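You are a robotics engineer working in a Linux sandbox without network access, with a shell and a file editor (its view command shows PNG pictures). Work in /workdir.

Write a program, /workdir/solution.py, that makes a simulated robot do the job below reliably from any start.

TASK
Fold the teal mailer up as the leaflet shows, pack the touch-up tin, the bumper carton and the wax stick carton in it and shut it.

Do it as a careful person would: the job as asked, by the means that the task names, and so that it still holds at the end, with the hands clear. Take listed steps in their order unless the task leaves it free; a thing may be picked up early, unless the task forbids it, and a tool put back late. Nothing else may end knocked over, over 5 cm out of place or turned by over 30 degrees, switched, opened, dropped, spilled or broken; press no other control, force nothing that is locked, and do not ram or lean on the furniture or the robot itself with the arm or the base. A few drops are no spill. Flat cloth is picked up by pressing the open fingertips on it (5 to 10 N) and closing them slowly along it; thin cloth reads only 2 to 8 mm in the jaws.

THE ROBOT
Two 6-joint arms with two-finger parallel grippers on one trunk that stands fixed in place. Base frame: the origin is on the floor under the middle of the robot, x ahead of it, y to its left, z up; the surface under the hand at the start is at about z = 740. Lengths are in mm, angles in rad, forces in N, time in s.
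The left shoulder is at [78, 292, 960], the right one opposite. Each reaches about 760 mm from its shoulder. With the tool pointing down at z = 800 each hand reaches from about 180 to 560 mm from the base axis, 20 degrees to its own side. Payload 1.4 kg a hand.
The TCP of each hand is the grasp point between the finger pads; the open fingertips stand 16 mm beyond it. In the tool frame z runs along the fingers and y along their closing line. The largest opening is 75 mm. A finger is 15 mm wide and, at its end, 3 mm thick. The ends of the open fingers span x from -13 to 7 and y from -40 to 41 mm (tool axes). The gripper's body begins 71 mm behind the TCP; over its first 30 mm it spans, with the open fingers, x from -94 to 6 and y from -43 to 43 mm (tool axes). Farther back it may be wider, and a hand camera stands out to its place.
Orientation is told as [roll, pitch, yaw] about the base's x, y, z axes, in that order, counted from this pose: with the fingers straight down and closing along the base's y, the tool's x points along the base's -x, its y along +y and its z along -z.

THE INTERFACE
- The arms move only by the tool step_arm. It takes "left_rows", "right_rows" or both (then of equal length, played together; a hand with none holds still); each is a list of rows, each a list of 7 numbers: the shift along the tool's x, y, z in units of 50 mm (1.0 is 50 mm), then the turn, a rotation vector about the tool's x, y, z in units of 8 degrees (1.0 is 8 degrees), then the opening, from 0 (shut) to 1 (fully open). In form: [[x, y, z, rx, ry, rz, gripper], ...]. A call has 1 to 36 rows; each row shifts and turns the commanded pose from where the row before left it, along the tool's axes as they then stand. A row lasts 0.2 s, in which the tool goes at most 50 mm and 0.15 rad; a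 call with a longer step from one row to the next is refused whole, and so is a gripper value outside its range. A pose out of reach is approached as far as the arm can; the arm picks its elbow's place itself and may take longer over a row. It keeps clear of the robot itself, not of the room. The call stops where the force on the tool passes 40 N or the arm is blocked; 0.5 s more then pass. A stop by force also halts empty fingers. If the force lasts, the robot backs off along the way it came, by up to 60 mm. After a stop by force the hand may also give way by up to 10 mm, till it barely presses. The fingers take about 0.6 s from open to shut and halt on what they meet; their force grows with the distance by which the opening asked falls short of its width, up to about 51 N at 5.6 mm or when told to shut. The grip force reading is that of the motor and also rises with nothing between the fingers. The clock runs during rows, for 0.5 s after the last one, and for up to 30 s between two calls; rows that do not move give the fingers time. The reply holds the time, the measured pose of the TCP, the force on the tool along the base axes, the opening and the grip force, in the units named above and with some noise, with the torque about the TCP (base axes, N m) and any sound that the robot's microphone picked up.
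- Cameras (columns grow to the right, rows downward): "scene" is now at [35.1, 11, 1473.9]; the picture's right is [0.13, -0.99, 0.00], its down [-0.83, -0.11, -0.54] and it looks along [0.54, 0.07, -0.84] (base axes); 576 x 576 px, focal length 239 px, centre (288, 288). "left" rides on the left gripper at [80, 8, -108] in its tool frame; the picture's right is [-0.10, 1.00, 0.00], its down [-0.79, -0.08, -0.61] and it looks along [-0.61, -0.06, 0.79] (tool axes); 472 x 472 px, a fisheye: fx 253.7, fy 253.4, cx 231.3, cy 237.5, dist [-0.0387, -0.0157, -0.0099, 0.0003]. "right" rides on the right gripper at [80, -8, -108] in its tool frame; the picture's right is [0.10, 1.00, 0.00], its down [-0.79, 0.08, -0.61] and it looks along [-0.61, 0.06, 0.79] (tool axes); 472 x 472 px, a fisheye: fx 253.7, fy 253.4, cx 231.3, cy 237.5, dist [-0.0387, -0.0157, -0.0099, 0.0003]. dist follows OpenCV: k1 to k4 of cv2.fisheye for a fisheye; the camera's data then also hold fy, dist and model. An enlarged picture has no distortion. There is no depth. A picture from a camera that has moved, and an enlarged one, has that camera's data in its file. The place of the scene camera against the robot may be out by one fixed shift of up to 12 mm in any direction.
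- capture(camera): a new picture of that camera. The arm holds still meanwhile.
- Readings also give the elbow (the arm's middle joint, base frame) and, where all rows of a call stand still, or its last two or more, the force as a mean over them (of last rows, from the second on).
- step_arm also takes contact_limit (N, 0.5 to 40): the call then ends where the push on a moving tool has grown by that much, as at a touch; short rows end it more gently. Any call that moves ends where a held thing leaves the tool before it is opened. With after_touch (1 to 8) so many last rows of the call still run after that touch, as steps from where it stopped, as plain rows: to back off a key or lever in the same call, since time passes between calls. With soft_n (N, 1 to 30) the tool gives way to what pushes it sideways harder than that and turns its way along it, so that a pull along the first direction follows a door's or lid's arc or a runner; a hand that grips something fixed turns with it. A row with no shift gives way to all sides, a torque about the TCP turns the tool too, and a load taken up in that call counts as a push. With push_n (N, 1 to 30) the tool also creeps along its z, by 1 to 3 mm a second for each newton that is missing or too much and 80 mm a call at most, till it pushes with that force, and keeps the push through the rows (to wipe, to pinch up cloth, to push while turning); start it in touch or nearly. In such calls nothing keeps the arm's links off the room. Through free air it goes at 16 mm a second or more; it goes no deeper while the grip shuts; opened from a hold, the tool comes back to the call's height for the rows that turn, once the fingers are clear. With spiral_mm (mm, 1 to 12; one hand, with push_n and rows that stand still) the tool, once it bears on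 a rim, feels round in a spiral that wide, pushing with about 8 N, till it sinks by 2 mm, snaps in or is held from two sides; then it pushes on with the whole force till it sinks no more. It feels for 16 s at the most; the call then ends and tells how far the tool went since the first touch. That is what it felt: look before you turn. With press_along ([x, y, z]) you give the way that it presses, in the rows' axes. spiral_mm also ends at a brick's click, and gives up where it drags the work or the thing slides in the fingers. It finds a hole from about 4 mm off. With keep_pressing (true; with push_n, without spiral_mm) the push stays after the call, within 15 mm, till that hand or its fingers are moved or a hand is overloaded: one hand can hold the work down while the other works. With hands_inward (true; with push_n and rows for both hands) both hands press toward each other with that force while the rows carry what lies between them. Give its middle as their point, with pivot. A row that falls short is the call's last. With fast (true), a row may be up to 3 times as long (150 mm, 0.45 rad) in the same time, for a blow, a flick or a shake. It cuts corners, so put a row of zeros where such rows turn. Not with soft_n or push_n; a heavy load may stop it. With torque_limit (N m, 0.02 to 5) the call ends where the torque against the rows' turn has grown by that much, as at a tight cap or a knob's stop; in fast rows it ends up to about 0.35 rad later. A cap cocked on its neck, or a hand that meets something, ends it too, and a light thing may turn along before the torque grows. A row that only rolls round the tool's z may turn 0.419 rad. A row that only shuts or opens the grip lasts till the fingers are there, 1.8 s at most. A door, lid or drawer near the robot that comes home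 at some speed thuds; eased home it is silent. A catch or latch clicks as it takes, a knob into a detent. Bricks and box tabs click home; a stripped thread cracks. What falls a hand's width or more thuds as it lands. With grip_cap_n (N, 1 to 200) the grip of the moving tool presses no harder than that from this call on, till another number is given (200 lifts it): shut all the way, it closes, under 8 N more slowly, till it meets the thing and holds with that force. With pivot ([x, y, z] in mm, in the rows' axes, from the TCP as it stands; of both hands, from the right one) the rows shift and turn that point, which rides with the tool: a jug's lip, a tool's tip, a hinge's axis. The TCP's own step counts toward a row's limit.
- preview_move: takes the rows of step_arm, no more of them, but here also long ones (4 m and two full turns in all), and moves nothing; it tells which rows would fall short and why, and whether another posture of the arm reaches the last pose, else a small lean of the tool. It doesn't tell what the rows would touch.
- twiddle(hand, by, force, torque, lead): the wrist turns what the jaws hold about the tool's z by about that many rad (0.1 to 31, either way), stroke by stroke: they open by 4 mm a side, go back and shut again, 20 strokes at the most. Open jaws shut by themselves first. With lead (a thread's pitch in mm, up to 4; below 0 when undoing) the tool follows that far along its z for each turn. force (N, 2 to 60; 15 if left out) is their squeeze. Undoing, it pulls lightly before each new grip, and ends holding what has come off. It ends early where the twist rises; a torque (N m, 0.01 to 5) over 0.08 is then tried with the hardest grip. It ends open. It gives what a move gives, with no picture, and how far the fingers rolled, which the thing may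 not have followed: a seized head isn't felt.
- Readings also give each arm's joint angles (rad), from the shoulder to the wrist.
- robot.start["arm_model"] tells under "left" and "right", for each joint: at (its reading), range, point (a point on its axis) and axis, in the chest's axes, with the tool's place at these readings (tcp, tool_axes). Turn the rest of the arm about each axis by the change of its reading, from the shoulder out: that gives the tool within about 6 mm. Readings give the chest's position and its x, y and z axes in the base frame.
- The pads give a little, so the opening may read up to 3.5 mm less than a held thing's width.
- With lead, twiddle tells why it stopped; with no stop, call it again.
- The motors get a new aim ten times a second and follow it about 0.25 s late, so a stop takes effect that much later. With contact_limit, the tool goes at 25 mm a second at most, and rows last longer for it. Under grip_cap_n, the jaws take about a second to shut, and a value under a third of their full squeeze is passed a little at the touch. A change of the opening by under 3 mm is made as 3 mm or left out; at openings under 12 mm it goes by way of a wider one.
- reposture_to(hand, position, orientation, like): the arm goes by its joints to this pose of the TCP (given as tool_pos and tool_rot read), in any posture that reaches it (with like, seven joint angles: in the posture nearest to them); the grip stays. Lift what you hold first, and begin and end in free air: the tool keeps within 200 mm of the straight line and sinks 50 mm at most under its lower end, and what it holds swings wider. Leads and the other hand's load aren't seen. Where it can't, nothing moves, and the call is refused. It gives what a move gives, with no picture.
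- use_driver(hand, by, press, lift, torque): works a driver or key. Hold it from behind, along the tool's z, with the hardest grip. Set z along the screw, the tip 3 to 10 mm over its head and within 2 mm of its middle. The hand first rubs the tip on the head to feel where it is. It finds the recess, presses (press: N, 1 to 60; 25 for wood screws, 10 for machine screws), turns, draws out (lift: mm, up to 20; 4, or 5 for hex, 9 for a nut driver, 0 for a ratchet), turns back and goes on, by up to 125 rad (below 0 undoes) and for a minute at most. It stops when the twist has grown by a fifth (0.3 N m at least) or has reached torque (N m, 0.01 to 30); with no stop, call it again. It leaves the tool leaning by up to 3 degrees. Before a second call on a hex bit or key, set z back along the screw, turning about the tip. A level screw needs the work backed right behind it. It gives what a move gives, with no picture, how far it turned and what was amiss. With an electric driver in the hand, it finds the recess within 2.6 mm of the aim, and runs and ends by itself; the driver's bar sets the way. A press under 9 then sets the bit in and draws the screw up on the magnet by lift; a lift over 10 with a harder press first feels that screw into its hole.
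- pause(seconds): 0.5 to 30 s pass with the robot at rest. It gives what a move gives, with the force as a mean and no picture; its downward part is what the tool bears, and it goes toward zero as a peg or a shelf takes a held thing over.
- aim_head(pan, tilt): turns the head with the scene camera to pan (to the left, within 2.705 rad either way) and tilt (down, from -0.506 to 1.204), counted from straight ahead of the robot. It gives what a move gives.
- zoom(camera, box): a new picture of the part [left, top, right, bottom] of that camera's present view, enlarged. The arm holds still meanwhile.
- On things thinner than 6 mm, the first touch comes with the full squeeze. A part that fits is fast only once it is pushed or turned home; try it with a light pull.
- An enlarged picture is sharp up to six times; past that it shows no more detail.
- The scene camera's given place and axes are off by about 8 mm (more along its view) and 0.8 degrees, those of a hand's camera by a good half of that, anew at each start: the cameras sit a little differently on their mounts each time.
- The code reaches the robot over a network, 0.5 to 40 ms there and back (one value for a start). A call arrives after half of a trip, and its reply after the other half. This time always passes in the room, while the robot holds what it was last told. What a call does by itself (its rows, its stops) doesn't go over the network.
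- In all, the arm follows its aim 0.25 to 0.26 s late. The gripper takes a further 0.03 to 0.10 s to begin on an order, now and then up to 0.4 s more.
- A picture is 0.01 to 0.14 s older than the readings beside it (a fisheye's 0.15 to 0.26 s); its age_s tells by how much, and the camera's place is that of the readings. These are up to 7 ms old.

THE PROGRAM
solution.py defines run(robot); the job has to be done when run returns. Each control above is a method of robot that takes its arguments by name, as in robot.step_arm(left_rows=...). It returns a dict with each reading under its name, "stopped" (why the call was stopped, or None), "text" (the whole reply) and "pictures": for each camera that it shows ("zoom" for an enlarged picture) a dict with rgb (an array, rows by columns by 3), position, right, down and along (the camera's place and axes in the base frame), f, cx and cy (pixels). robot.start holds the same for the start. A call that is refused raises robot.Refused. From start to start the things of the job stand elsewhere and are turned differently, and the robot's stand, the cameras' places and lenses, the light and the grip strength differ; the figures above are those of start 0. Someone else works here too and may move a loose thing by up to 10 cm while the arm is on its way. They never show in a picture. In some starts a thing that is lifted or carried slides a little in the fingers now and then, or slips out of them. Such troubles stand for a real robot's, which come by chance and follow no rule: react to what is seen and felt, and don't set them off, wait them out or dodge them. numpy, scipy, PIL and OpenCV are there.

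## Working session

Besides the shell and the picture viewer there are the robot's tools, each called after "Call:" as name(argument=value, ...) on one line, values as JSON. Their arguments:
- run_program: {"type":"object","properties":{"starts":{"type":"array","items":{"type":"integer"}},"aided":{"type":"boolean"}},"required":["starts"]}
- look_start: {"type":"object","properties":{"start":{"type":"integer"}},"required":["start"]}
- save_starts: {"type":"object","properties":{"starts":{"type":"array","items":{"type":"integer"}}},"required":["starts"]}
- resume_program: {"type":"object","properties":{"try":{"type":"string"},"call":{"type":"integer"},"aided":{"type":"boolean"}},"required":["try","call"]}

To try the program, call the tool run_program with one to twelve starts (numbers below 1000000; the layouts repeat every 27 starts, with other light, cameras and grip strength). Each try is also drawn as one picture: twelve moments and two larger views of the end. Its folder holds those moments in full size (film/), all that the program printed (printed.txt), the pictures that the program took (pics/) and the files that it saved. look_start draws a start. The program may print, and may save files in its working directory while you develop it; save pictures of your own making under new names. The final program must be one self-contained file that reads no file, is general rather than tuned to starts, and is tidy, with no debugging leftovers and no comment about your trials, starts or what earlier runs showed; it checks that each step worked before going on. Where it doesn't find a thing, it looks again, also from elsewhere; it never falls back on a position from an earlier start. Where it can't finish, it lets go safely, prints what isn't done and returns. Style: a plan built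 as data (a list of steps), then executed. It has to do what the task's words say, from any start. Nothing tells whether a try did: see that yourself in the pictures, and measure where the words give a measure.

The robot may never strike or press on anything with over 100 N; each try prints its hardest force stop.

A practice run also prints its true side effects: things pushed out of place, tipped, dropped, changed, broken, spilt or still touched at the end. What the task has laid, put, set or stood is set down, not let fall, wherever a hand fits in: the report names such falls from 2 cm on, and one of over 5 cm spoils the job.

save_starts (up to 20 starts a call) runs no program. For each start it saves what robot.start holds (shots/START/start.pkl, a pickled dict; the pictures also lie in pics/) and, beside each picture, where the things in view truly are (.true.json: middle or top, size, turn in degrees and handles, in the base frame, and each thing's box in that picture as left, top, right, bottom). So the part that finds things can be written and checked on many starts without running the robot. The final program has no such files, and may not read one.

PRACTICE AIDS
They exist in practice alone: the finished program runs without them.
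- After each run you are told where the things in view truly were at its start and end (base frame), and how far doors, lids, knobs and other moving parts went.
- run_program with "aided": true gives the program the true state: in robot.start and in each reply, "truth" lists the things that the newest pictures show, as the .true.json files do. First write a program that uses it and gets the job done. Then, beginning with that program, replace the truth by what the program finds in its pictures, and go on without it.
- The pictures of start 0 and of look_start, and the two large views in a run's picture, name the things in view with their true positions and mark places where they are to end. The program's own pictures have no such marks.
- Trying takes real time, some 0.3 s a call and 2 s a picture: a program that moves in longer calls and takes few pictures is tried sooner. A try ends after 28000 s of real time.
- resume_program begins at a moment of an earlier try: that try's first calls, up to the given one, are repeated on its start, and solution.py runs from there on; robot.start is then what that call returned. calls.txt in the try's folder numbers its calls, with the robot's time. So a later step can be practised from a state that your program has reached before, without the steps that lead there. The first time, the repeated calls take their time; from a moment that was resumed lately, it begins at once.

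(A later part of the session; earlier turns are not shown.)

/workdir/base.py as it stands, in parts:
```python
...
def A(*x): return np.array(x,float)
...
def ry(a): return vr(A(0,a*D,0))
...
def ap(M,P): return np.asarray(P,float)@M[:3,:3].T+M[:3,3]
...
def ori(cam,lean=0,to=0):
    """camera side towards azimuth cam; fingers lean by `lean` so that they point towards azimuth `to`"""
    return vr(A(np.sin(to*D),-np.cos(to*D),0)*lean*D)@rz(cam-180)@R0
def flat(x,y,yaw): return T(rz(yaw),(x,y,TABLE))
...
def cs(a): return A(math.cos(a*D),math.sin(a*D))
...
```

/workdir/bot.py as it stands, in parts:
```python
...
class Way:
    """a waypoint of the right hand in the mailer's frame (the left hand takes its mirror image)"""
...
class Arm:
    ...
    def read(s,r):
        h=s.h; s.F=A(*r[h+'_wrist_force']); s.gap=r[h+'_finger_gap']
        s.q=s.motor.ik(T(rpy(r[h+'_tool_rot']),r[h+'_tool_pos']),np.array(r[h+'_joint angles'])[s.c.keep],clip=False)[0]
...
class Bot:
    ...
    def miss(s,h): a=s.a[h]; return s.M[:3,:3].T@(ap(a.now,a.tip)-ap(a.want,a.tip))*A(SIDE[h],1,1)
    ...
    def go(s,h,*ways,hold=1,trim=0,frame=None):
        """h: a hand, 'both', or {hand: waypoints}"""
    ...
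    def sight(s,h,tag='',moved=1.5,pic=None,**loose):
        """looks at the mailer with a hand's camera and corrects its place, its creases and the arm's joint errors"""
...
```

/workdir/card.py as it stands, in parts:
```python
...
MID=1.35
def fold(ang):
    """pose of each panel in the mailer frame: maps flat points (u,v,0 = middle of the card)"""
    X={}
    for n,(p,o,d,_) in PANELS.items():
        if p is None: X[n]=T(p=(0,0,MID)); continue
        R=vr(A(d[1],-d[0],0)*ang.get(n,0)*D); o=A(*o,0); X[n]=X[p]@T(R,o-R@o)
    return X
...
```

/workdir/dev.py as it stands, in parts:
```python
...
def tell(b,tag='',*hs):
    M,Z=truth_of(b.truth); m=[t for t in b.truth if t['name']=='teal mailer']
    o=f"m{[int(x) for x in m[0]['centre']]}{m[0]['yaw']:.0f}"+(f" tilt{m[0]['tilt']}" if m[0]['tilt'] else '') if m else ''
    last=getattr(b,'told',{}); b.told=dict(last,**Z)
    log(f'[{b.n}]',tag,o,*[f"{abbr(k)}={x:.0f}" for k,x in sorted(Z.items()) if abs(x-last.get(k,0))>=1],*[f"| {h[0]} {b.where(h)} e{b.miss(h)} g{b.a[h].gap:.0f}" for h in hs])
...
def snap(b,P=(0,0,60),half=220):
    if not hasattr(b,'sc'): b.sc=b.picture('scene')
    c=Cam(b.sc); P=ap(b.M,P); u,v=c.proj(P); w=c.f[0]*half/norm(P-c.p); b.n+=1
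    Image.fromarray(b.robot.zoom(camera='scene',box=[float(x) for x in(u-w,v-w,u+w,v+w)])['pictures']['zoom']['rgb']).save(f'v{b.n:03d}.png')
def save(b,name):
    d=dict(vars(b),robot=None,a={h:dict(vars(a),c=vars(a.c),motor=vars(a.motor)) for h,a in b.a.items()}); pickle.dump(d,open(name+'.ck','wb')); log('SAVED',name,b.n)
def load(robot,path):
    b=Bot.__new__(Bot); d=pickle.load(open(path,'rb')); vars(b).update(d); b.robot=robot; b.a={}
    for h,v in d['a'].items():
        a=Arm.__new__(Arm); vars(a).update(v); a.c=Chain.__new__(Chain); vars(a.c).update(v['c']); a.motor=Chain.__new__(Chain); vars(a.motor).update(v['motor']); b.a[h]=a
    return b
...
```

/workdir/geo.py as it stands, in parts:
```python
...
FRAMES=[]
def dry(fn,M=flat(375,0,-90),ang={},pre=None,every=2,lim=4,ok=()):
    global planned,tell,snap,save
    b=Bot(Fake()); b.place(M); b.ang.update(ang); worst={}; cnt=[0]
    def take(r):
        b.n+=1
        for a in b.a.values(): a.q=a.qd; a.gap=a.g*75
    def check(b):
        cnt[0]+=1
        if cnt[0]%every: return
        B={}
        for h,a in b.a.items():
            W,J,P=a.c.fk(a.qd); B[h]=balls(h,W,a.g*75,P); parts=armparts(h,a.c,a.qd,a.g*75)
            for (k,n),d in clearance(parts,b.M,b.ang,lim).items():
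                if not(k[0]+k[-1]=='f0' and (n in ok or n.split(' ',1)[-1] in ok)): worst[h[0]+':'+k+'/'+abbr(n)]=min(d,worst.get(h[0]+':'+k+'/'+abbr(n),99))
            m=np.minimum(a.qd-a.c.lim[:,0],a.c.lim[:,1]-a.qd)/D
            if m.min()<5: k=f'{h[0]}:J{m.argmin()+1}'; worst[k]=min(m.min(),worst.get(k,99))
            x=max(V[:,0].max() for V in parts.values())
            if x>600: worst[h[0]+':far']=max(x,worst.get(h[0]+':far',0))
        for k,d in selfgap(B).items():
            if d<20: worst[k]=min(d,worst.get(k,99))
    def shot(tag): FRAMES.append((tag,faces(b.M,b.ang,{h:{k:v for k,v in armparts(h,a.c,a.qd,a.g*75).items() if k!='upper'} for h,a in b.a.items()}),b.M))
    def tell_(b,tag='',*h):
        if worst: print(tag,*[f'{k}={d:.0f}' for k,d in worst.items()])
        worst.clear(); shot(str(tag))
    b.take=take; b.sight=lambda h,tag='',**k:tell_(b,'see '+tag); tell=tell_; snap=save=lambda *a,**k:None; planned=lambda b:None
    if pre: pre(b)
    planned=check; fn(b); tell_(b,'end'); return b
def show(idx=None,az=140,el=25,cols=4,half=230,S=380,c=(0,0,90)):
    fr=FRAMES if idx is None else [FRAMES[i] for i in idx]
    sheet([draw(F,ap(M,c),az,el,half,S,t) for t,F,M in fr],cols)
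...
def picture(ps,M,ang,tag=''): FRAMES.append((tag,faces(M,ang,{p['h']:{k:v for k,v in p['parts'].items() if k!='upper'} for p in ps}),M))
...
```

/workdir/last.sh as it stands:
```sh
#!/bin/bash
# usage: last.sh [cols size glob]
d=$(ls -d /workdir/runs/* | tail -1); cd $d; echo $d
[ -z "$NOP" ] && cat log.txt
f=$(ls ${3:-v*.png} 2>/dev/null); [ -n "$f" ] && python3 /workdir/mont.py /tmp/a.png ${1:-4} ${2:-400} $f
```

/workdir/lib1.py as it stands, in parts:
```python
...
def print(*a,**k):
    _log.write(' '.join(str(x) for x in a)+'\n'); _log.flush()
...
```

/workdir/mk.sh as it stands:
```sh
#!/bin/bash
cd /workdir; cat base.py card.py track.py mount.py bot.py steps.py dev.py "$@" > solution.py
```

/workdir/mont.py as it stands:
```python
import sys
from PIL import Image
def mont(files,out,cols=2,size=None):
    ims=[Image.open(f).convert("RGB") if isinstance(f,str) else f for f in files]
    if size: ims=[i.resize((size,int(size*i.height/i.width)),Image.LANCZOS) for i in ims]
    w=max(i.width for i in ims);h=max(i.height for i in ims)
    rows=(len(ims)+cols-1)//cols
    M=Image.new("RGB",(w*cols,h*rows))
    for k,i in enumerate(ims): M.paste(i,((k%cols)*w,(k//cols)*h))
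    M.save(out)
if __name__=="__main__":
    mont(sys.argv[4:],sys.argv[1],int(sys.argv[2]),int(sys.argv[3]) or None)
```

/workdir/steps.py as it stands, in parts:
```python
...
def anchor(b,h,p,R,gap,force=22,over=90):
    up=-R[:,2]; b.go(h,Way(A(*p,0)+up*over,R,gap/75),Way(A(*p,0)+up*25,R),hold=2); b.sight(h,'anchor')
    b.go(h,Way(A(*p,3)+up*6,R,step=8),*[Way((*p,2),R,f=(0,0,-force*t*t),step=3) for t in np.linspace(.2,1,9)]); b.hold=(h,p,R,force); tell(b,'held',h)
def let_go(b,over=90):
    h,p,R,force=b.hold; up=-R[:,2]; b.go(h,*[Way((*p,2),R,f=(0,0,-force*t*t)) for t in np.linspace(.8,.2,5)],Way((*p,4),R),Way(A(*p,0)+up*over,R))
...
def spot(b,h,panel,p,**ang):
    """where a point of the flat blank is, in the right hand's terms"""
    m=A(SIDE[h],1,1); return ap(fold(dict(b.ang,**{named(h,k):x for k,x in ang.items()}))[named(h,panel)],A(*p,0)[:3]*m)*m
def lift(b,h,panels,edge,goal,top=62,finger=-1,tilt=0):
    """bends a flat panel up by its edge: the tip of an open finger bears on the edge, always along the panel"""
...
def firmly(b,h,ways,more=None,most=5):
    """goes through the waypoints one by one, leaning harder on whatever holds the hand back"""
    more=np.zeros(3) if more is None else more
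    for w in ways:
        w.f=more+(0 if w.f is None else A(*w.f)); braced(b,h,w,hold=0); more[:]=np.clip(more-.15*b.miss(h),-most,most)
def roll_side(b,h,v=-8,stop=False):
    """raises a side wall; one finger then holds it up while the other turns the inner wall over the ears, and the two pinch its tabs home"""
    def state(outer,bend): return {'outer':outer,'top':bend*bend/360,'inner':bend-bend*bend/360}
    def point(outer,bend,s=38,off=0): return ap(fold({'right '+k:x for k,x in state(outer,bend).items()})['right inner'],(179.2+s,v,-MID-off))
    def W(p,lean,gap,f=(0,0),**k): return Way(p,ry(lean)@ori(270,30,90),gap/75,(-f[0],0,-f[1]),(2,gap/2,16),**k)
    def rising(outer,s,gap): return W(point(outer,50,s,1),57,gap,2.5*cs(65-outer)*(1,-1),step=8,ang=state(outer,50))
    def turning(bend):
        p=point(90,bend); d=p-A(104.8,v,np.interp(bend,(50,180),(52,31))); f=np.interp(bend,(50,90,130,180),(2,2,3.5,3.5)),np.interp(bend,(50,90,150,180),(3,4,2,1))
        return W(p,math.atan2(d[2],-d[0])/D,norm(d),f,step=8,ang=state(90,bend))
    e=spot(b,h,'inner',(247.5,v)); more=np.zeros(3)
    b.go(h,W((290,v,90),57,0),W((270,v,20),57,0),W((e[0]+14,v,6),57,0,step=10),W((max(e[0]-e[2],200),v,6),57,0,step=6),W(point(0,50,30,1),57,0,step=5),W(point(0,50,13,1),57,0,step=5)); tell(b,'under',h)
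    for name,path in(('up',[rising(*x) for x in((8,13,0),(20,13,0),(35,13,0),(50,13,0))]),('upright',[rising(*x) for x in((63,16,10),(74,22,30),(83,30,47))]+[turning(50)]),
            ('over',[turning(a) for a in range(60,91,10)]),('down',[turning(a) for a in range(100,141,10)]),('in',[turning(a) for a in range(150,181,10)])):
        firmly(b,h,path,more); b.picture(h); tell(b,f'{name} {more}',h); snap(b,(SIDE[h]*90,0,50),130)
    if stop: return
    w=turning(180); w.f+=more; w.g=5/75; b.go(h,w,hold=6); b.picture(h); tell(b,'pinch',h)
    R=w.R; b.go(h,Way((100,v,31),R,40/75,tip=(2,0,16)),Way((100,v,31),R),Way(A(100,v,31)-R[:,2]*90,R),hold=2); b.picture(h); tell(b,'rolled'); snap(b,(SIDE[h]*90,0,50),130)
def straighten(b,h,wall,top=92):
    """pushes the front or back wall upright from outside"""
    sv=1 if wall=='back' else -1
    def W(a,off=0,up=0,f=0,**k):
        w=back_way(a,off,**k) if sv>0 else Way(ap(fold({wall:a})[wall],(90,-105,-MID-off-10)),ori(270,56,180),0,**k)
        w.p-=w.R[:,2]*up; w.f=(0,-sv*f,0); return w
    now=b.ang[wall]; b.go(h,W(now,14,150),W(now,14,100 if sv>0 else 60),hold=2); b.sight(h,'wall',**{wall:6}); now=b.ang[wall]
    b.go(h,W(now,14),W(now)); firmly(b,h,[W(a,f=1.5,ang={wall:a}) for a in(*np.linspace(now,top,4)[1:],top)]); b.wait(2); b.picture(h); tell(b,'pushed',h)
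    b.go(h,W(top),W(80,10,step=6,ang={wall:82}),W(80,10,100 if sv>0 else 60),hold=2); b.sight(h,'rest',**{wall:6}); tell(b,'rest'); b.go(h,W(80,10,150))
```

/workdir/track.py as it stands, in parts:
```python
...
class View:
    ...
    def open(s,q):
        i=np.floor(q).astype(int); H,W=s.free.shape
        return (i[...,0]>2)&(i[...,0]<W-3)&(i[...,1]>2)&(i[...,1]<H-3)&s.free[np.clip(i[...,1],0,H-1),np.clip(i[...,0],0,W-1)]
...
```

```bash
cd /workdir
python3 - <<'E'
s=open('/workdir/steps.py').read()
i=s.index('def roll_side'); j=s.index('def straighten')
s=s[:i]+'''def square(b,h):
    """lays the open fingers on top of two ears and draws them together, which stands the front and back walls upright"""
    R=ori(0,58,180)
    def W(t,up=0,f=0,**k):
        ang={w:b.ang[w]+(91-b.ang[w])*t for w in('front','back')}; p,q=spot(b,h,'front ear',(141,-114),**ang),spot(b,h,'back ear',(141,114),**ang)
        return Way((p+q)/2+A(0,0,up),R,min(q[1]-p[1]-12,75)/75,(0,0,-f),(5.5,0,-4),**k)
    w=W(0,40); b.go(h,Way(w.p+A(60,0,60),R,w.g),w,hold=2); b.sight(h,'ears',front=5,back=5,front_ear=5,back_ear=5)
    b.go(h,W(0,10,step=8),W(0,0,2,step=3),W(0,0,5),W(0,0,8)); tell(b,'on ears',h)
    ways=[W(t,0,10) for t in np.linspace(0,1,9)[1:]]+[W(1,0,14)]; b.go(h,*ways,hold=3); b.ang.update(front=90,back=90); b.picture(h); tell(b,'squared',h); b.hold=(h,ways[-1])
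def roll_side(b,h,v=-8,first=False):
    """raises a side wall; one finger then holds it up while the other turns the inner wall over the ears, and the two pinch its tabs home"""
    def state(outer,bend): return {'outer':outer,'top':bend*bend/360,'inner':bend-bend*bend/360}
    def point(outer,bend,s=38,off=0): return ap(fold({'right '+k:x for k,x in state(outer,bend).items()})['right inner'],(179.2+s,v,-MID-off))
    def W(p,lean,gap,f=(0,0),**k): return Way(p,ry(lean)@ori(270,30,90),gap/75,(-f[0],0,-f[1]),(2,gap/2,16),**k)
    def rising(outer,s,gap): return W(point(outer,50,s,1),57,gap,2.5*cs(65-outer)*(1,-1),step=8,ang=state(outer,50))
    def turning(bend):
        p=point(90,bend); d=p-A(104.8,v,np.interp(bend,(50,180),(52,31))); f=np.interp(bend,(50,90,130,180),(2,2,3.5,3.5)),np.interp(bend,(50,90,150,180),(3,4,2,1))
        return W(p,math.atan2(d[2],-d[0])/D,norm(d),f,step=8,ang=state(90,bend))
    e=spot(b,h,'inner',(247.5,v)); more=np.zeros(3)
    b.go(h,W((290,v,90),57,0),W((270,v,20),57,0),W((e[0]+14,v,6),57,0,step=10),W((max(e[0]-e[2],200),v,6),57,0,step=6),W(point(0,50,30,1),57,0,step=5),W(point(0,50,13,1),57,0,step=5)); tell(b,'under',h)
    for name,path in(('up',[rising(*x) for x in((8,13,0),(20,13,0),(35,13,0),(50,13,0))]),('upright',[rising(*x) for x in((63,16,10),(74,22,30),(83,30,47))]+[turning(50)]),
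            ('over',[turning(a) for a in range(60,91,10)]),('down',[turning(a) for a in range(100,121,10)])):
        firmly(b,h,path,more); b.picture(h); tell(b,f'{name} {more}',h)
    if first:
        let_go(b); save(b,'c10'); square(b,OTHER[h]); snap(b,(0,0,50),220)
    for a in range(130,181,10):
        w=turning(a); w.f=w.f+more; b.go(h,w,hold=0); more[:]=np.clip(more-.15*b.miss(h),-5,5); b.picture(h); tell(b,a,h)
    w.g=5/75; b.go(h,w,hold=6); b.picture(h); tell(b,'pinch',h)
    R=w.R; b.go(h,Way((100,v,31),R,40/75,tip=(2,0,16)),Way((100,v,31),R),Way(A(100,v,31)-R[:,2]*90,R),hold=2); b.picture(h); tell(b,'rolled'); snap(b,(SIDE[h]*90,0,50),130)
'''+s[j:]
open('/workdir/steps.py','w').write(s)
E
cat > d6.py <<'E'
from geo import *
import geo
an={'back':68,'front':74,'right wing':29,'right inner':26,**{f'{h} {w} ear':76 for h in HANDS for w in('front','back')}}
def pre(b): anchor(b,'left',(50,-3),ori(0,26,180),42)
dry(lambda b:roll_side(b,'right',first=True),flat(385,0,-90),an,pre,ok=('base','inner','outer'),lim=5)
print([f[0] for f in FRAMES])
n=len(FRAMES); show([i for i,f in enumerate(FRAMES) if f[0] in('see ears','on ears','squared','180')],az=170,el=25,cols=2,half=300,S=640)
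E
python3 d6.py
```

```text
under r:f+1/ri=-3 r:f-1/ri=-7Traceback (most recent call last):
  File "/workdir/d6.py", line 5, in <module>
    dry(lambda b:roll_side(b,'right',first=True),flat(385,0,-90),an,pre,ok=('base','inner','outer'),lim=5)
    ~~~^^^^^^^^^^^^^^^^^^^^^^^^^^^^^^^^^^^^^^^^^^^^^^^^^^^^^^^^^^^^^^^^^^^^^^^^^^^^^^^^^^^^^^^^^^^^^^^^^^^
  File "/workdir/geo.py", line 94, in dry
    planned=check; fn(b); tell_(b,'end'); return b
                   ~~^^^
  File "/workdir/d6.py", line 5, in <lambda>
    dry(lambda b:roll_side(b,'right',first=True),flat(385,0,-90),an,pre,ok=('base','inner','outer'),lim=5)
                 ~~~~~~~~~^^^^^^^^^^^^^^^^^^^^^^
  File "steps", line 130, in roll_side
  File "bot", line 105, in picture
    def apart(p,q): return selfgap({p['h']:p['balls'],q['h']:q['balls']})['arms']
              ^^^^^^^^^^^^^^^
AttributeError: 'Fake' object has no attribute 'capture'
```

View /tmp/a.png

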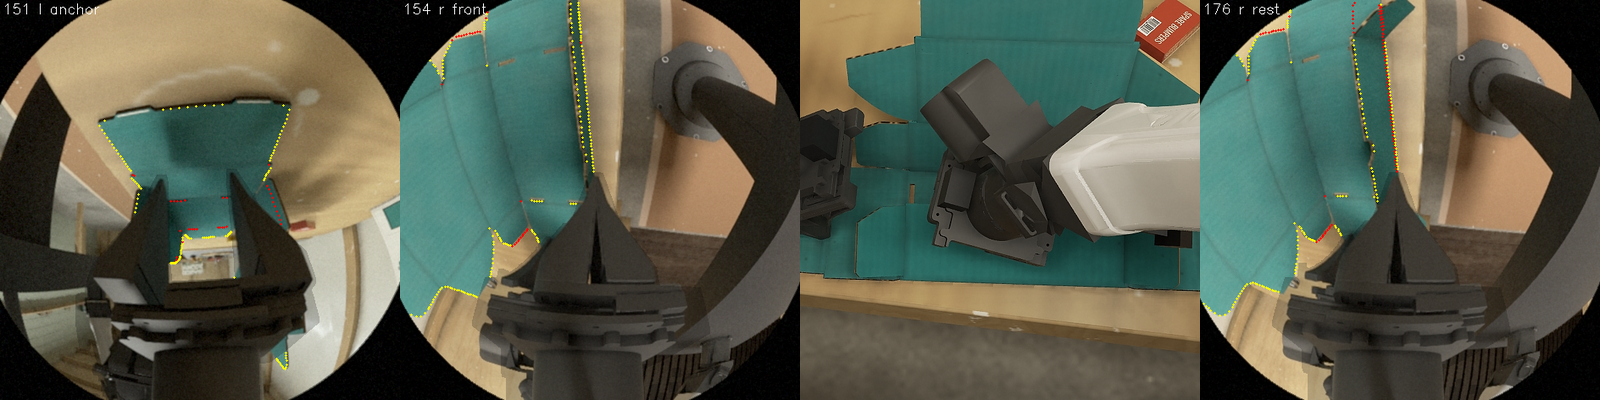

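```bash
cd /workdir; sed -i 's/    b.take=take; b.sight=/    b.take=take; b.picture=lambda h:None; b.sight=/' geo.py; python3 d6.py
```

```text
under r:f+1/ri=-3 r:f-1/ri=-7
up [0. 0. 0.] r:f+1/ri=-10 r:f+2/ri=4 r:f-1/ri=3
upright [0. 0. 0.] r:f-0/rt=0 r:f-0/rfe=4
over [0. 0. 0.] r:f-0/rfe=-1
down [0. 0. 0.] r:f-0/rfe=-4
see ears r:f-0/rfe=-4
on ears r:f-0/rfe=-4 l:f+0/lbe=-2 l:f-0/lfe=-1
squared l:f+0/lbe=-2 l:f-0/lfe=-1 r:f-0/rfe=-4
140 l:f+0/lbe=-1 l:f-0/lfe=-1 r:f-0/rfe=-4 r:f-2/rw=-2 r:rail/rw=-1
160 l:f+0/lbe=-1 l:f-0/lfe=-1 r:f-0/rfe=-4 r:f-0/rt=5 r:f-1/rfe=2 r:f-1/ro=4 r:f-1/rt=5 r:f-2/rw=1 r:rail/rw=-2
180 l:f+0/lbe=-1 l:f-0/lfe=-1 r:f+0/rfe=4 r:f+0/rt=-4 r:f+1/rfe=4 r:f+1/ro=2 r:f+1/rt=-2 r:f+1/ri=-2 r:f-0/rfe=-5 r:f-0/rt=5 r:f-1/rfe=1 r:f-1/ro=4 r:f-1/rt=5 r:f-2/rw=0 r:rail/rw=-1
rolled l:f+0/lbe=-1 l:f-0/lfe=-1 r:f-2/rw=-2 r:rail/rw=-2
['see anchor', 'held', 'under', 'up [0. 0. 0.]', 'upright [0. 0. 0.]', 'over [0. 0. 0.]', 'down [0. 0. 0.]', 'see ears', 'on ears', 'squared', '130', '140', '150', '160', '170', '180', 'pinch', 'rolled', 'end']
```

View /tmp/a.png

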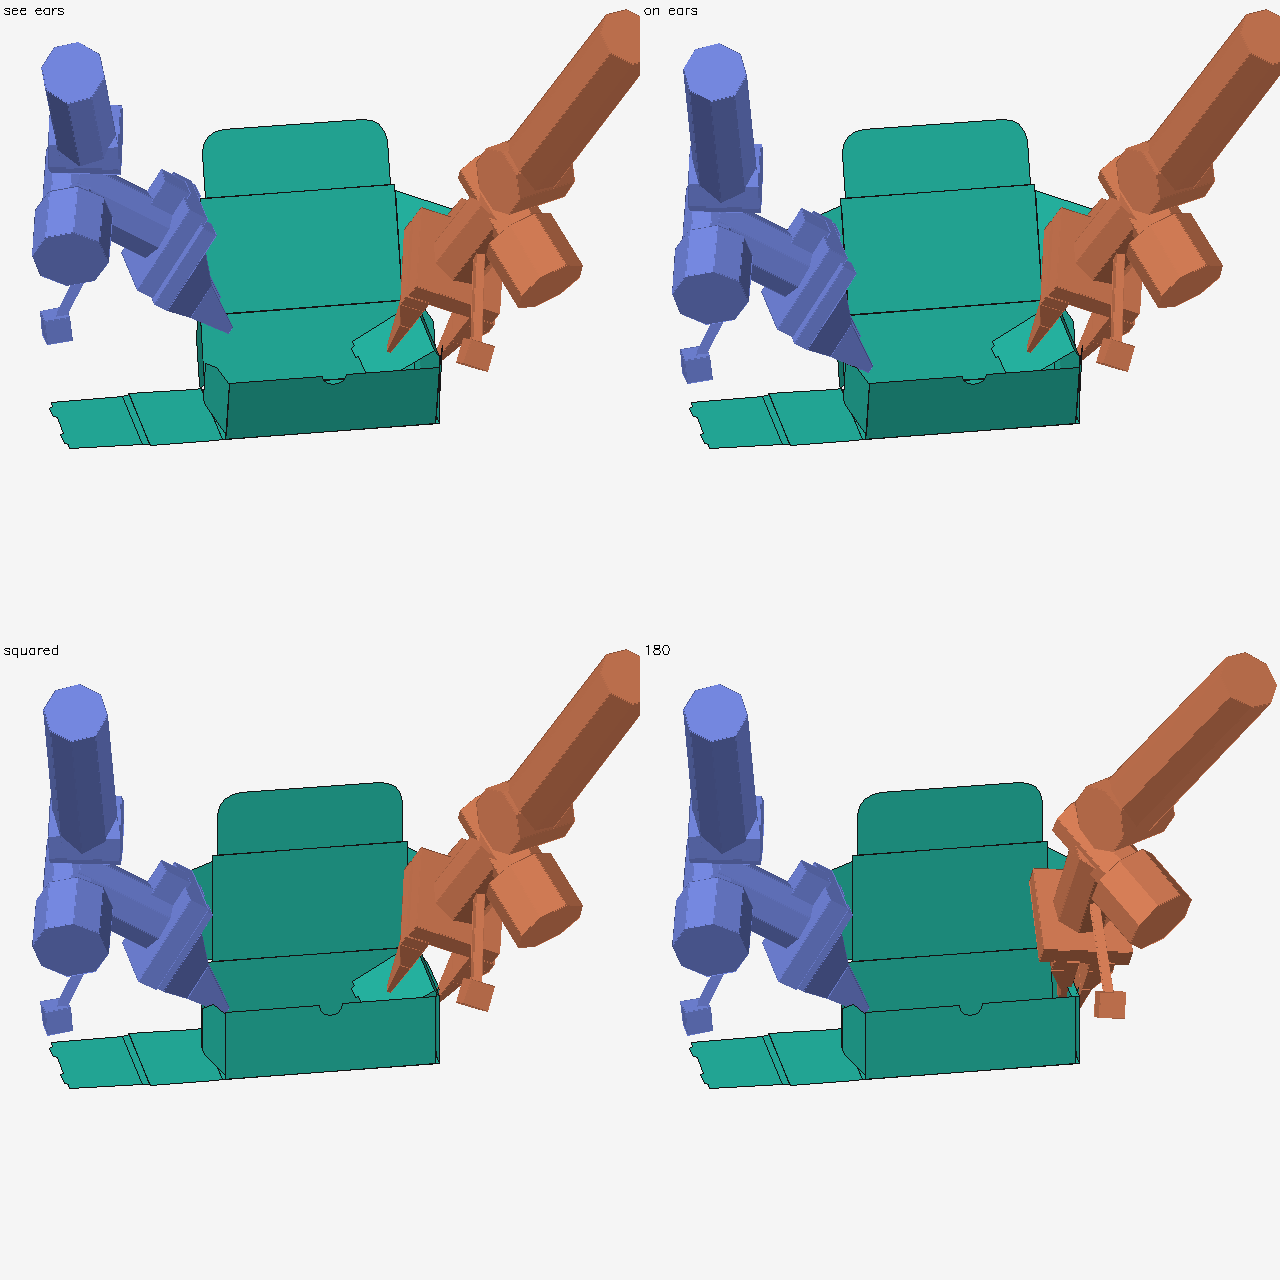

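```bash
cd /workdir; cat > e23.py <<'E'
def main(robot):
    b=load(robot,'/workdir/runs/048_start0/c8.ck')
    lift(b,'right',('outer','top','inner'),(247.5,-5),14,72,tilt=24); save(b,'c9')
    roll_side(b,'right',-14,first=True); save(b,'c11')
E
./mk.sh e23.py
```

```text
(no output)
```

Call:
resume_program(try="048_start0", call=206, aided=true)

```text
start 0: the program crashed; ended at 408 s after 61 calls; force stops 0; side effects: kit box left back ear is still touched; picture: runs/060_start0/film.png
truly, at the start (base frame, mm): teal mailer middle [440.0, 57.0, 741.0], turned -71.0 degrees; touch-up tin middle [645.0, 437.0, 751.0], turned 155.0 degrees; teal mailer inside top [444.0, 58.0, 743.0], turned -71.0 degrees; bumper carton middle [640.0, -152.0, 750.0], turned 142.0 degrees; wax stick carton middle [466.0, -243.0, 749.0], turned 179.0 degrees; teal mailer right front ear middle [397.0, -91.0, 741.0], turned to -0.0 degrees (shut 90.0, open 0.0); teal mailer front wall middle [355.0, 26.0, 741.0], turned to 0.0 degrees (shut 90.0, open 0.0); teal mailer left front ear middle [314.0, 145.0, 741.0], turned to -0.0 degrees (shut 90.0, open 0.0); teal mailer right outer wall middle [486.0, -74.0, 741.0], turned to -0.0 degrees (shut 90.0, open 0.0); teal mailer right wall top middle [498.0, -109.0, 741.0], turned to 0.0 degrees (shut 90.0, open 0.0); teal mailer left wall top middle [382.0, 222.0, 741.0], turned to 0.0 degrees (shut 90.0, open 0.0); teal mailer left outer wall middle [394.0, 187.0, 741.0], turned to -0.0 degrees (shut 90.0, open 0.0); teal mailer left inner wall middle [369.0, 258.0, 741.0], turned to 0.0 degrees (shut 90.0, open 0.0); teal mailer right inner wall middle [511.0, -144.0, 741.0], turned to 0.0 degrees (shut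 90.0, open 0.0); teal mailer left back ear middle [483.0, 204.0, 741.0], turned to 0.0 degrees (shut 90.0, open 0.0); teal mailer right back ear middle [566.0, -32.0, 741.0], turned to 0.0 degrees (shut 90.0, open 0.0)
truly, at the end (base frame, mm): teal mailer middle [355.0, -6.0, 741.0], turned -87.0 degrees; touch-up tin middle [645.0, 437.0, 751.0], turned 155.0 degrees; teal mailer inside top [359.0, -6.0, 743.0], turned -87.0 degrees; bumper carton middle [640.0, -152.0, 750.0], turned 142.0 degrees; wax stick carton middle [501.0, -250.0, 749.0], turned 178.0 degrees; teal mailer left outer wall middle [347.0, 131.0, 742.0], turned to 0.1 degrees (shut 90.0, open 0.0); teal mailer left back ear middle [389.0, 104.0, 779.0], turned to 70.5 degrees (shut 90.0, open 0.0); teal mailer left wall top middle [345.0, 169.0, 742.0], turned to -0.1 degrees (shut 90.0, open 0.0); teal mailer left front ear middle [309.0, 103.0, 778.0], turned to 60.3 degrees (shut 90.0, open 0.0); teal mailer right inner wall middle [362.0, -126.0, 820.0], turned to 73.3 degrees (shut 90.0, open 0.0); teal mailer right wall top middle [364.0, -154.0, 798.0], turned to 23.3 degrees (shut 90.0, open 0.0); teal mailer left inner wall middle [343.0, 206.0, 742.0], turned to 0.8 degrees (shut 90.0, open 0.0); teal mailer right front ear middle [324.0, -113.0, 778.0], turned to 79.5 degrees (shut 90.0, open 0.0); teal mailer right lid wing middle [430.0, -117.0, 865.0], turned to 29.2 degrees (shut 90.0, open 0.0); teal mailer right outer wall middle [363.0, -131.0, 768.0], turned to 50.9 degrees (shut 90.0, open 0.0); teal mailer right back ear middle [401.0, -110.0, 779.0], turned to 76.8 degrees (shut 90.0, open 0.0)
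truly, parts that move: teal mailer right front ear turns from 90 (shut) to 0 (open) degrees: -0 at the start, -0 to 100.1 on the way, 79.5 at the end; teal mailer front wall turns from 90 (shut) to 0 (open) degrees: 0 at the start, 0 to 84.1 on the way, 83.8 at the end; teal mailer left front ear turns from 90 (shut) to 0 (open) degrees: -0 at the start, -0 to 75.5 on the way, 60.3 at the end; teal mailer right outer wall turns from 90 (shut) to 0 (open) degrees: -0 at the start, -0 to 93 on the way, 50.9 at the end; teal mailer right wall top turns from 90 (shut) to 0 (open) degrees: 0 at the start, 0 to 51.5 on the way, 23.3 at the end; teal mailer left wall top turns from 90 (shut) to 0 (open) degrees: 0 at the start, -0.6 to 0 on the way, -0.1 at the end; teal mailer left outer wall turns from 90 (shut) to 0 (open) degrees: -0 at the start, -3.8 to 0.2 on the way, 0.1 at the end; teal mailer left inner wall turns from 90 (shut) to 0 (open) degrees: 0 at the start, 0 to 0.8 on the way, 0.8 at the end
Traceback (most recent call last):
  File "solution.py", line 551, in run
    try: main(robot)
         ~~~~^^^^^^^
  File "solution.py", line 565, in main
    roll_side(b,'right',-14,first=True); save(b,'c11')
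                                         ~~~~^^^^^^^^^
  File "solution.py", line 544, in save
    d=dict(vars(b),robot=None,a={h:dict(vars(a),c=vars(a.c),motor=vars(a.motor)) for h,a in b.a.items()}); pickle.dump(d,open(name+'.ck','wb')); log('SAVED',name,b.n)
                                                                                                           ~~~~~~~~~~~^^^^^^^^^^^^^^^^^^^^^^^^^
_pickle.PicklingError: Can't pickle <class '<run_path>.Way'>: import of module '<run_path>' failed
```

```bash
cd /workdir; ./last.sh 3 520
```

```text
/workdir/runs/060_start0
[209] see r lift 135 0.87 [-1.2 -1.6  1.3]
[209] bend 2 m[389, -5, 741]-85
[211] in m[390, -5, 741]-85 | r [240.4 -11.9   1.8] e[-7.1 -6.9  0.3] g75
[214] 25 m[390, -5, 741]-85 ri=13 rt=12 | r [234.  -10.8  30.1] e[-6.8 -5.8 -0.8] g75
[216] 49 m[390, -5, 741]-85 ri=43 ro=2 rt=14 | r [207.1 -10.7  48.9] e[-16.6  -5.7  -4.8] g62
[218] 72 m[390, -5, 741]-85 ri=53 ro=8 | r [188.  -12.5  59.1] e[-11.   -7.5  -8.8] g56
[222] see r lift 187 0.87 [-0.2  2.8 -0.6] ri:29/26 rt:0/2
[222] bend 33 m[390, -5, 741]-85 ri=26 ro=-0 rt=2
SAVED c9 223
[224] under m[390, -5, 741]-85 ri=36 ro=5 rt=7 | r [190.  -14.4  10.6] e[ 0.7 -0.4 -0. ] g0
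[229] up [ 0.9  0.3 -1.1] m[390, -5, 741]-85 ri=32 ro=52 | r [150.1 -15.3  73.7] e[-1.4 -1.3  0.5] g0
[234] upright [0.6 1.2 0.8] m[390, -5, 741]-85 rbe=92 rfe=92 ri=46 ro=91 rt=12 | r [ 78.  -14.8  94.5] e[ 3.7 -0.8 -8.1] g59
[239] over [ 0.8 -0.1 -0.3] m[390, -5, 741]-85 rbe=93 rfe=94 ri=78 rt=17 | r [ 62.2 -14.2  78.4] e[-0.5 -0.2  0.4] g53
[243] down [ 1.4  0.5 -0.2] m[390, -5, 741]-85 rfe=96 ri=110 rt=14 | r [ 63.5 -15.3  58.2] e[-1.8 -1.3  0.6] g40
SAVED c10 244
[246] see l ears 219 0.76 [-3.4 -2.1  0.8] rt:40/10 ri:80/117 rfe:77/89 rbe:75/89 lfe:73/75
[247] on ears m[389, -3, 741]-86 lbe=77 rbe=89 rfe=89 ri=117 ro=88 rt=10 | l [113.5   1.9  68.2] e[ 1.3 -2.7 -0.4] g65
[249] squared m[384, -3, 741]-83 front=84 lbe=60 lfe=58 | l [132.3 -12.   33.4] e[ 20.1 -12.1 -24.8] g20
[252] 130 m[382, -2, 741]-81 lbe=58 lfe=51 ri=122 rt=11 | r [ 66.4 -15.3  50. ] e[-1.9 -1.3 -1.5] g39
[254] 140 m[381, -1, 741]-81 ri=125 rt=15 | r [ 69.4 -14.8  47. ] e[-2.9 -0.8  1. ] g34
[256] 150 m[381, -1, 741]-80 ri=123 rt=27 | r [ 74.8 -14.3  43.6] e[-2.3 -0.3  2.4] g26
[258] 160 m[382, -1, 741]-80 ri=121 rt=33 | r [ 78.5 -13.   41.9] e[-4.   1.   4.7] g24
[260] 170 m[382, -1, 741]-80 ri=123 rt=39 | r [ 84.1 -12.6  40. ] e[-4.5  1.4  5.9] g19
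[262] 180 m[382, -1, 742]-80 ri=125 rt=44 | r [ 91.2 -11.8  39.3] e[-3.8  2.2  7.1] g14
[264] pinch m[383, -2, 745]-80 tilt2 lfe=44 lo=-4 rt=52 | r [ 94.2 -11.2  38.3] e[-0.8  2.8  6.1] g10
[266] rolled m[355, -6, 741]-87 lbe=70 lfe=60 lo=0 rbe=77 rfe=80 ri=73 ro=51 rt=23
```

View /tmp/a.png

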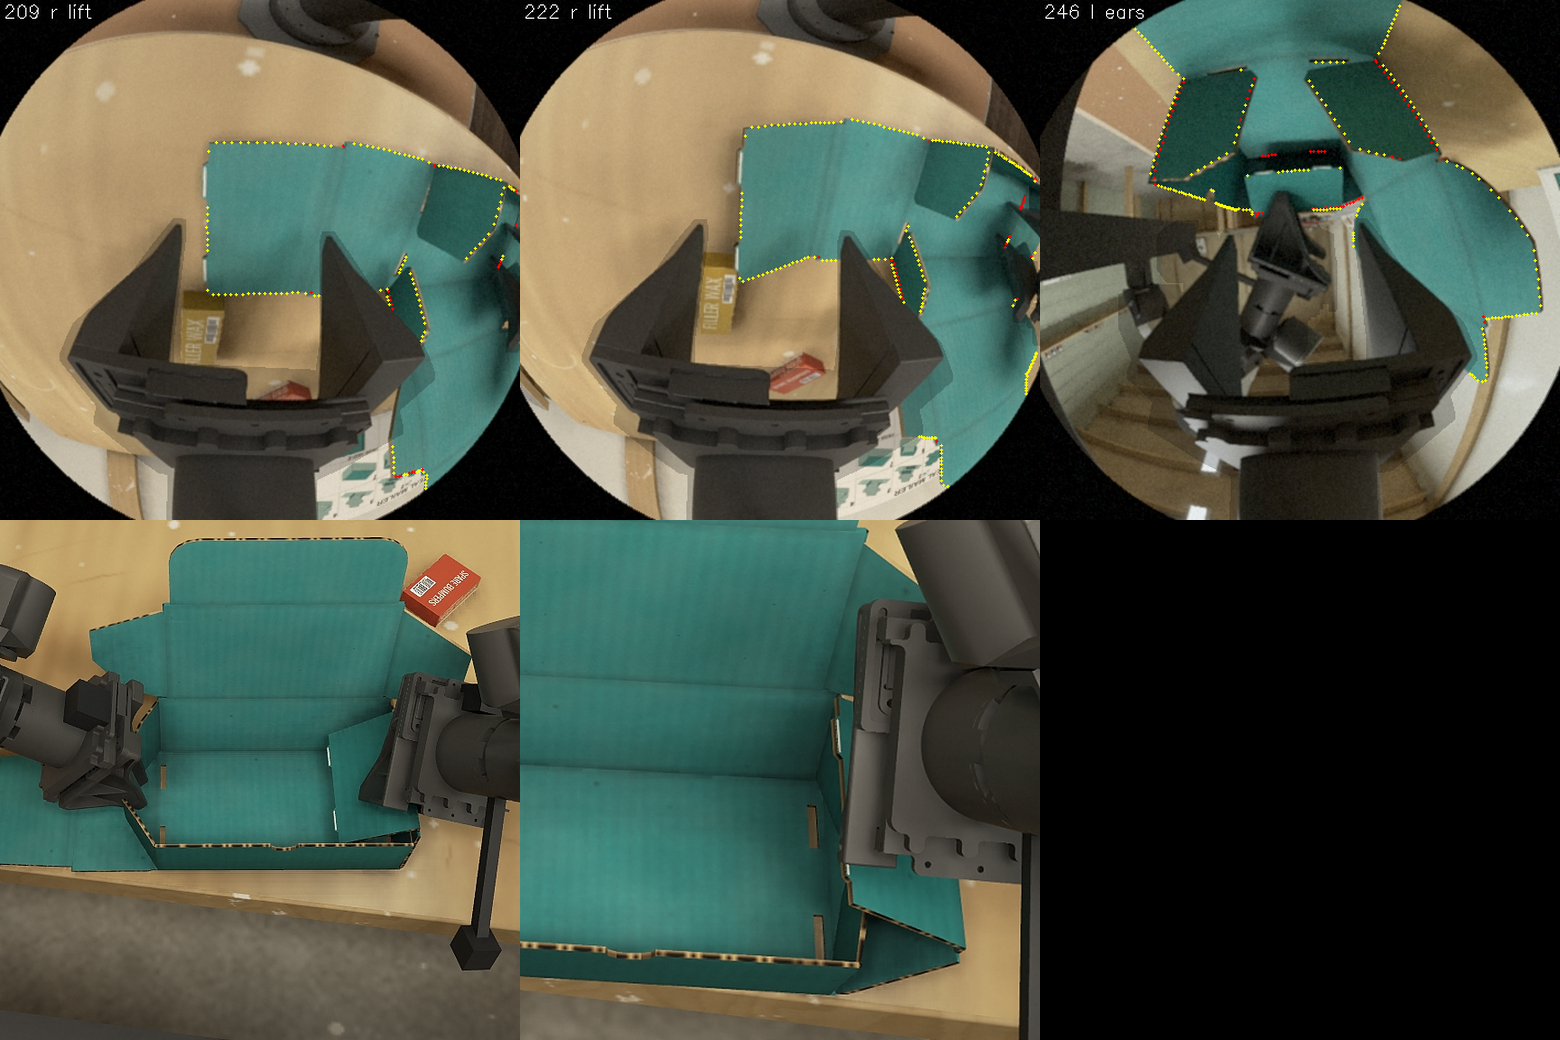

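```bash
cd /workdir; python3 - <<'E'
s=open('/workdir/steps.py').read()
i=s.index('def square'); j=s.index('def roll_side')
s=s[:i]+'''def square(b,h,lean=62):
    """lays the open fingers on top of two ears and draws them together, which stands the front and back walls upright"""
    R=ori(0,lean,180)
    def W(t,up=0,f=0,**k):
        ang={w:was[w]+(91-was[w])*t for w in('front','back')}; ang.update({w+' ear':was[h+' '+w+' ear']+(95-was[h+' '+w+' ear'])*min(2*t,1) for w in('front','back')})
        p,q=spot(b,h,'front ear',(137,-116.5),**ang),spot(b,h,'back ear',(137,116.5),**ang)
        return Way((p+q)/2+A(0,0,up),R,min(q[1]-p[1]-12,75)/75,A(0,0,-f),(5.5,0,-4),**k)
    was=dict(b.ang); w=W(0,40); b.go(h,Way(w.p+A(60,0,60),R,w.g),w,hold=2); b.sight(h,'ears',front=5,back=5,front_ear=5,back_ear=5); was=dict(b.ang)
    b.go(h,W(0,10,step=8),W(0,0,2,step=3),W(0,0,5),W(0,0,8)); tell(b,'on ears',h); more=np.zeros(3)
    for t in np.linspace(0,1,8)[1:]:
        more[:2]-=.15*b.miss(h)[:2]; w=W(t,0,8+6*t); w.f+=more; b.go(h,w,hold=1); b.sight(h,'sq',front=5,back=5,front_ear=5,back_ear=5); tell(b,f"{t:.1f} {more} f{b.ang['front']:.0f} b{b.ang['back']:.0f}",h)
'''+s[j:]
open('/workdir/steps.py','w').write(s)
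E
cat > e24.py <<'E'
def main(robot):
    b=load(robot,'/workdir/runs/060_start0/c10.ck')
    square(b,'left'); snap(b,(-60,0,50),160)
E
./mk.sh e24.py
```

```text
(no output)
```

Call:
resume_program(try="060_start0", call=244, aided=true)

```text
start 0: the program ran to its end; ended at 404 s after 18 calls; force stops 0; side effects: kit box right side is still touched; kit box right inner is still touched; kit box left front ear is still touched; kit box left back ear is still touched; picture: runs/061_start0/film.png
truly, at the start (base frame, mm): teal mailer middle [440.0, 57.0, 741.0], turned -71.0 degrees; touch-up tin middle [645.0, 437.0, 751.0], turned 155.0 degrees; teal mailer inside top [444.0, 58.0, 743.0], turned -71.0 degrees; bumper carton middle [640.0, -152.0, 750.0], turned 142.0 degrees; wax stick carton middle [466.0, -243.0, 749.0], turned 179.0 degrees; teal mailer right front ear middle [397.0, -91.0, 741.0], turned to -0.0 degrees (shut 90.0, open 0.0); teal mailer front wall middle [355.0, 26.0, 741.0], turned to 0.0 degrees (shut 90.0, open 0.0); teal mailer left front ear middle [314.0, 145.0, 741.0], turned to -0.0 degrees (shut 90.0, open 0.0); teal mailer right outer wall middle [486.0, -74.0, 741.0], turned to -0.0 degrees (shut 90.0, open 0.0); teal mailer right wall top middle [498.0, -109.0, 741.0], turned to 0.0 degrees (shut 90.0, open 0.0); teal mailer left wall top middle [382.0, 222.0, 741.0], turned to 0.0 degrees (shut 90.0, open 0.0); teal mailer left outer wall middle [394.0, 187.0, 741.0], turned to -0.0 degrees (shut 90.0, open 0.0); teal mailer left inner wall middle [369.0, 258.0, 741.0], turned to 0.0 degrees (shut 90.0, open 0.0); teal mailer right inner wall middle [511.0, -144.0, 741.0], turned to 0.0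 degrees (shut 90.0, open 0.0); teal mailer left back ear middle [483.0, 204.0, 741.0], turned to 0.0 degrees (shut 90.0, open 0.0); teal mailer right back ear middle [566.0, -32.0, 741.0], turned to 0.0 degrees (shut 90.0, open 0.0)
truly, at the end (base frame, mm): teal mailer middle [389.0, -3.0, 741.0], turned -86.0 degrees; touch-up tin middle [645.0, 437.0, 751.0], turned 155.0 degrees; teal mailer inside top [393.0, -3.0, 743.0], turned -86.0 degrees; bumper carton middle [640.0, -152.0, 750.0], turned 142.0 degrees; wax stick carton middle [501.0, -250.0, 749.0], turned 178.0 degrees; teal mailer right inner wall middle [395.0, -80.0, 799.0], turned to 114.8 degrees (shut 90.0, open 0.0); teal mailer right wall top middle [397.0, -109.0, 814.0], turned to 10.9 degrees (shut 90.0, open 0.0); teal mailer right front ear middle [358.0, -106.0, 779.0], turned to 88.8 degrees (shut 90.0, open 0.0); teal mailer right outer wall middle [397.0, -107.0, 776.0], turned to 87.4 degrees (shut 90.0, open 0.0); teal mailer left front ear middle [341.0, 103.0, 779.0], turned to 69.4 degrees (shut 90.0, open 0.0); teal mailer left back ear middle [414.0, 102.0, 776.0], turned to 83.2 degrees (shut 90.0, open 0.0); teal mailer right back ear middle [430.0, -100.0, 776.0], turned to 89.2 degrees (shut 90.0, open 0.0); teal mailer left outer wall middle [378.0, 135.0, 742.0], turned to 0.1 degrees (shut 90.0, open 0.0); teal mailer left lid wing middle [441.0, 119.0, 865.0], turned to 0.0 degrees (shut 90.0, open 0.0); teal mailer right lid wing middle [449.0, -114.0, 865.0], turned to 23.7 degrees (shut 90.0, open 0.0); teal mailer left wall top middle [375.0, 172.0, 742.0], turned to -0.6 degrees (shut 90.0, open 0.0)
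truly, parts that move: teal mailer right front ear turns from 90 (shut) to 0 (open) degrees: -0 at the start, -0 to 100.1 on the way, 88.8 at the end; teal mailer front wall turns from 90 (shut) to 0 (open) degrees: 0 at the start, 0 to 78.9 on the way, 78.9 at the end; teal mailer left front ear turns from 90 (shut) to 0 (open) degrees: -0 at the start, -0 to 75.5 on the way, 69.4 at the end; teal mailer right outer wall turns from 90 (shut) to 0 (open) degrees: -0 at the start, -0 to 93 on the way, 87.4 at the end; teal mailer right wall top turns from 90 (shut) to 0 (open) degrees: 0 at the start, 0 to 16.7 on the way, 10.9 at the end; teal mailer left wall top turns from 90 (shut) to 0 (open) degrees: 0 at the start, -0.6 to 0 on the way, -0.6 at the end; teal mailer left outer wall turns from 90 (shut) to 0 (open) degrees: -0 at the start, -0 to 0.2 on the way, 0.1 at the end; teal mailer left inner wall turns from 90 (shut) to 0 (open) degrees: 0 at the start, 0 to 0 on the way, 0 at the end
```

```bash
cd /workdir; ./last.sh 3 470
```

```text
/workdir/runs/061_start0
[246] see l ears 213 0.73 [-3.5 -1.9  0.4] rt:40/10 ri:80/118 rfe:77/89 ro:91/89 rbe:75/89 lbe:72/74 lfe:73/75
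[247] on ears m[389, -3, 741]-86 lbe=76 rbe=89 rfe=89 ri=117 ro=89 rt=10 | l [112.9   1.6  68.4] e[ 1.9 -3.1 -1.3] g74
[249] see l sq 164 0.77 [-0.6  0.8  2.4] rt:40/10 ri:80/117 rfe:77/89 ro:91/88 lbe:75/80 rbe:75/89
[249] 0.1 [-0.3  0.5  0. ] f74 b66 m[388, -3, 741]-86 lbe=80 | l [108.3   2.   69.2] e[ 1.9 -2.8 -2.4] g66
[251] see l sq 155 0.76 [-0.3  0.2  0.1] rt:40/10 ri:80/116 rfe:77/89 ro:91/88 lbe:79/83 rbe:75/89
[251] 0.3 [-0.6  0.9  0. ] f74 b67 m[388, -3, 741]-85 back=68 lbe=83 | l [104.7   4.4  68.3] e[ 2.1  0.9 -0.2] g57
[253] see l sq 151 0.75 [ 0.1  0.1 -0. ] ri:80/115 rt:40/10 rfe:77/89 ro:91/89 lbe:79/90 rbe:75/89
[253] 0.4 [-0.9  0.8  0. ] f74 b68 m[388, -3, 741]-85 lbe=90 | l [99.3  6.1 67.5] e[0.4 3.4 0.3] g51
[255] see l sq 118 0.63 [0.2 8.4 2.8] ri:80/115 rt:40/11 rfe:77/89 ro:91/88 lbe:81/93 rbe:75/89
[255] 0.6 [-1.   0.2  0. ] f75 b72 m[389, -3, 741]-86 lbe=93 | l [97.5  4.5 64.6] e[ 0.5 -5.9 -4. ] g44
[257] see l sq 101 0.64 [-0.8 -7.3 -3.3] ri:80/114 rt:40/11 rfe:77/89 ro:91/88 lfe:73/70 lbe:80/85 rbe:75/89
[257] 0.7 [-1.   1.1  0. ] f76 b83 m[389, -3, 741]-86 front=76 lbe=85 lfe=70 | l [99.8 -3.9 60.4] e[ 3.9  2.1 -0.6] g37
[259] see l sq 100 0.65 [-1.7 -3.   0.5] ri:80/115 rt:40/11 rfe:77/89 ro:91/88 lbe:80/87 rbe:75/89 rw:30/26 front:75/77
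[259] 0.9 [-1.6  0.8  0. ] f75 b85 m[389, -3, 741]-86 front=77 lbe=87 rw=26 | l [97.4 -5.4 57.9] e[ 2.4 -3.1 -5.3] g31
[261] see l sq 106 0.7 [-0.  -0.3  0.2] ri:80/115 rt:40/11 rfe:77/89 ro:91/87 lbe:80/83 rbe:75/89 rw:30/24
[261] 1.0 [-2.   1.3  0. ] f79 b86 m[389, -3, 741]-86 front=79 lbe=83 lfe=69 rw=24 | l [98.8 -5.1 55.5] e[ 2.1 -4.8 -5.4] g24
```

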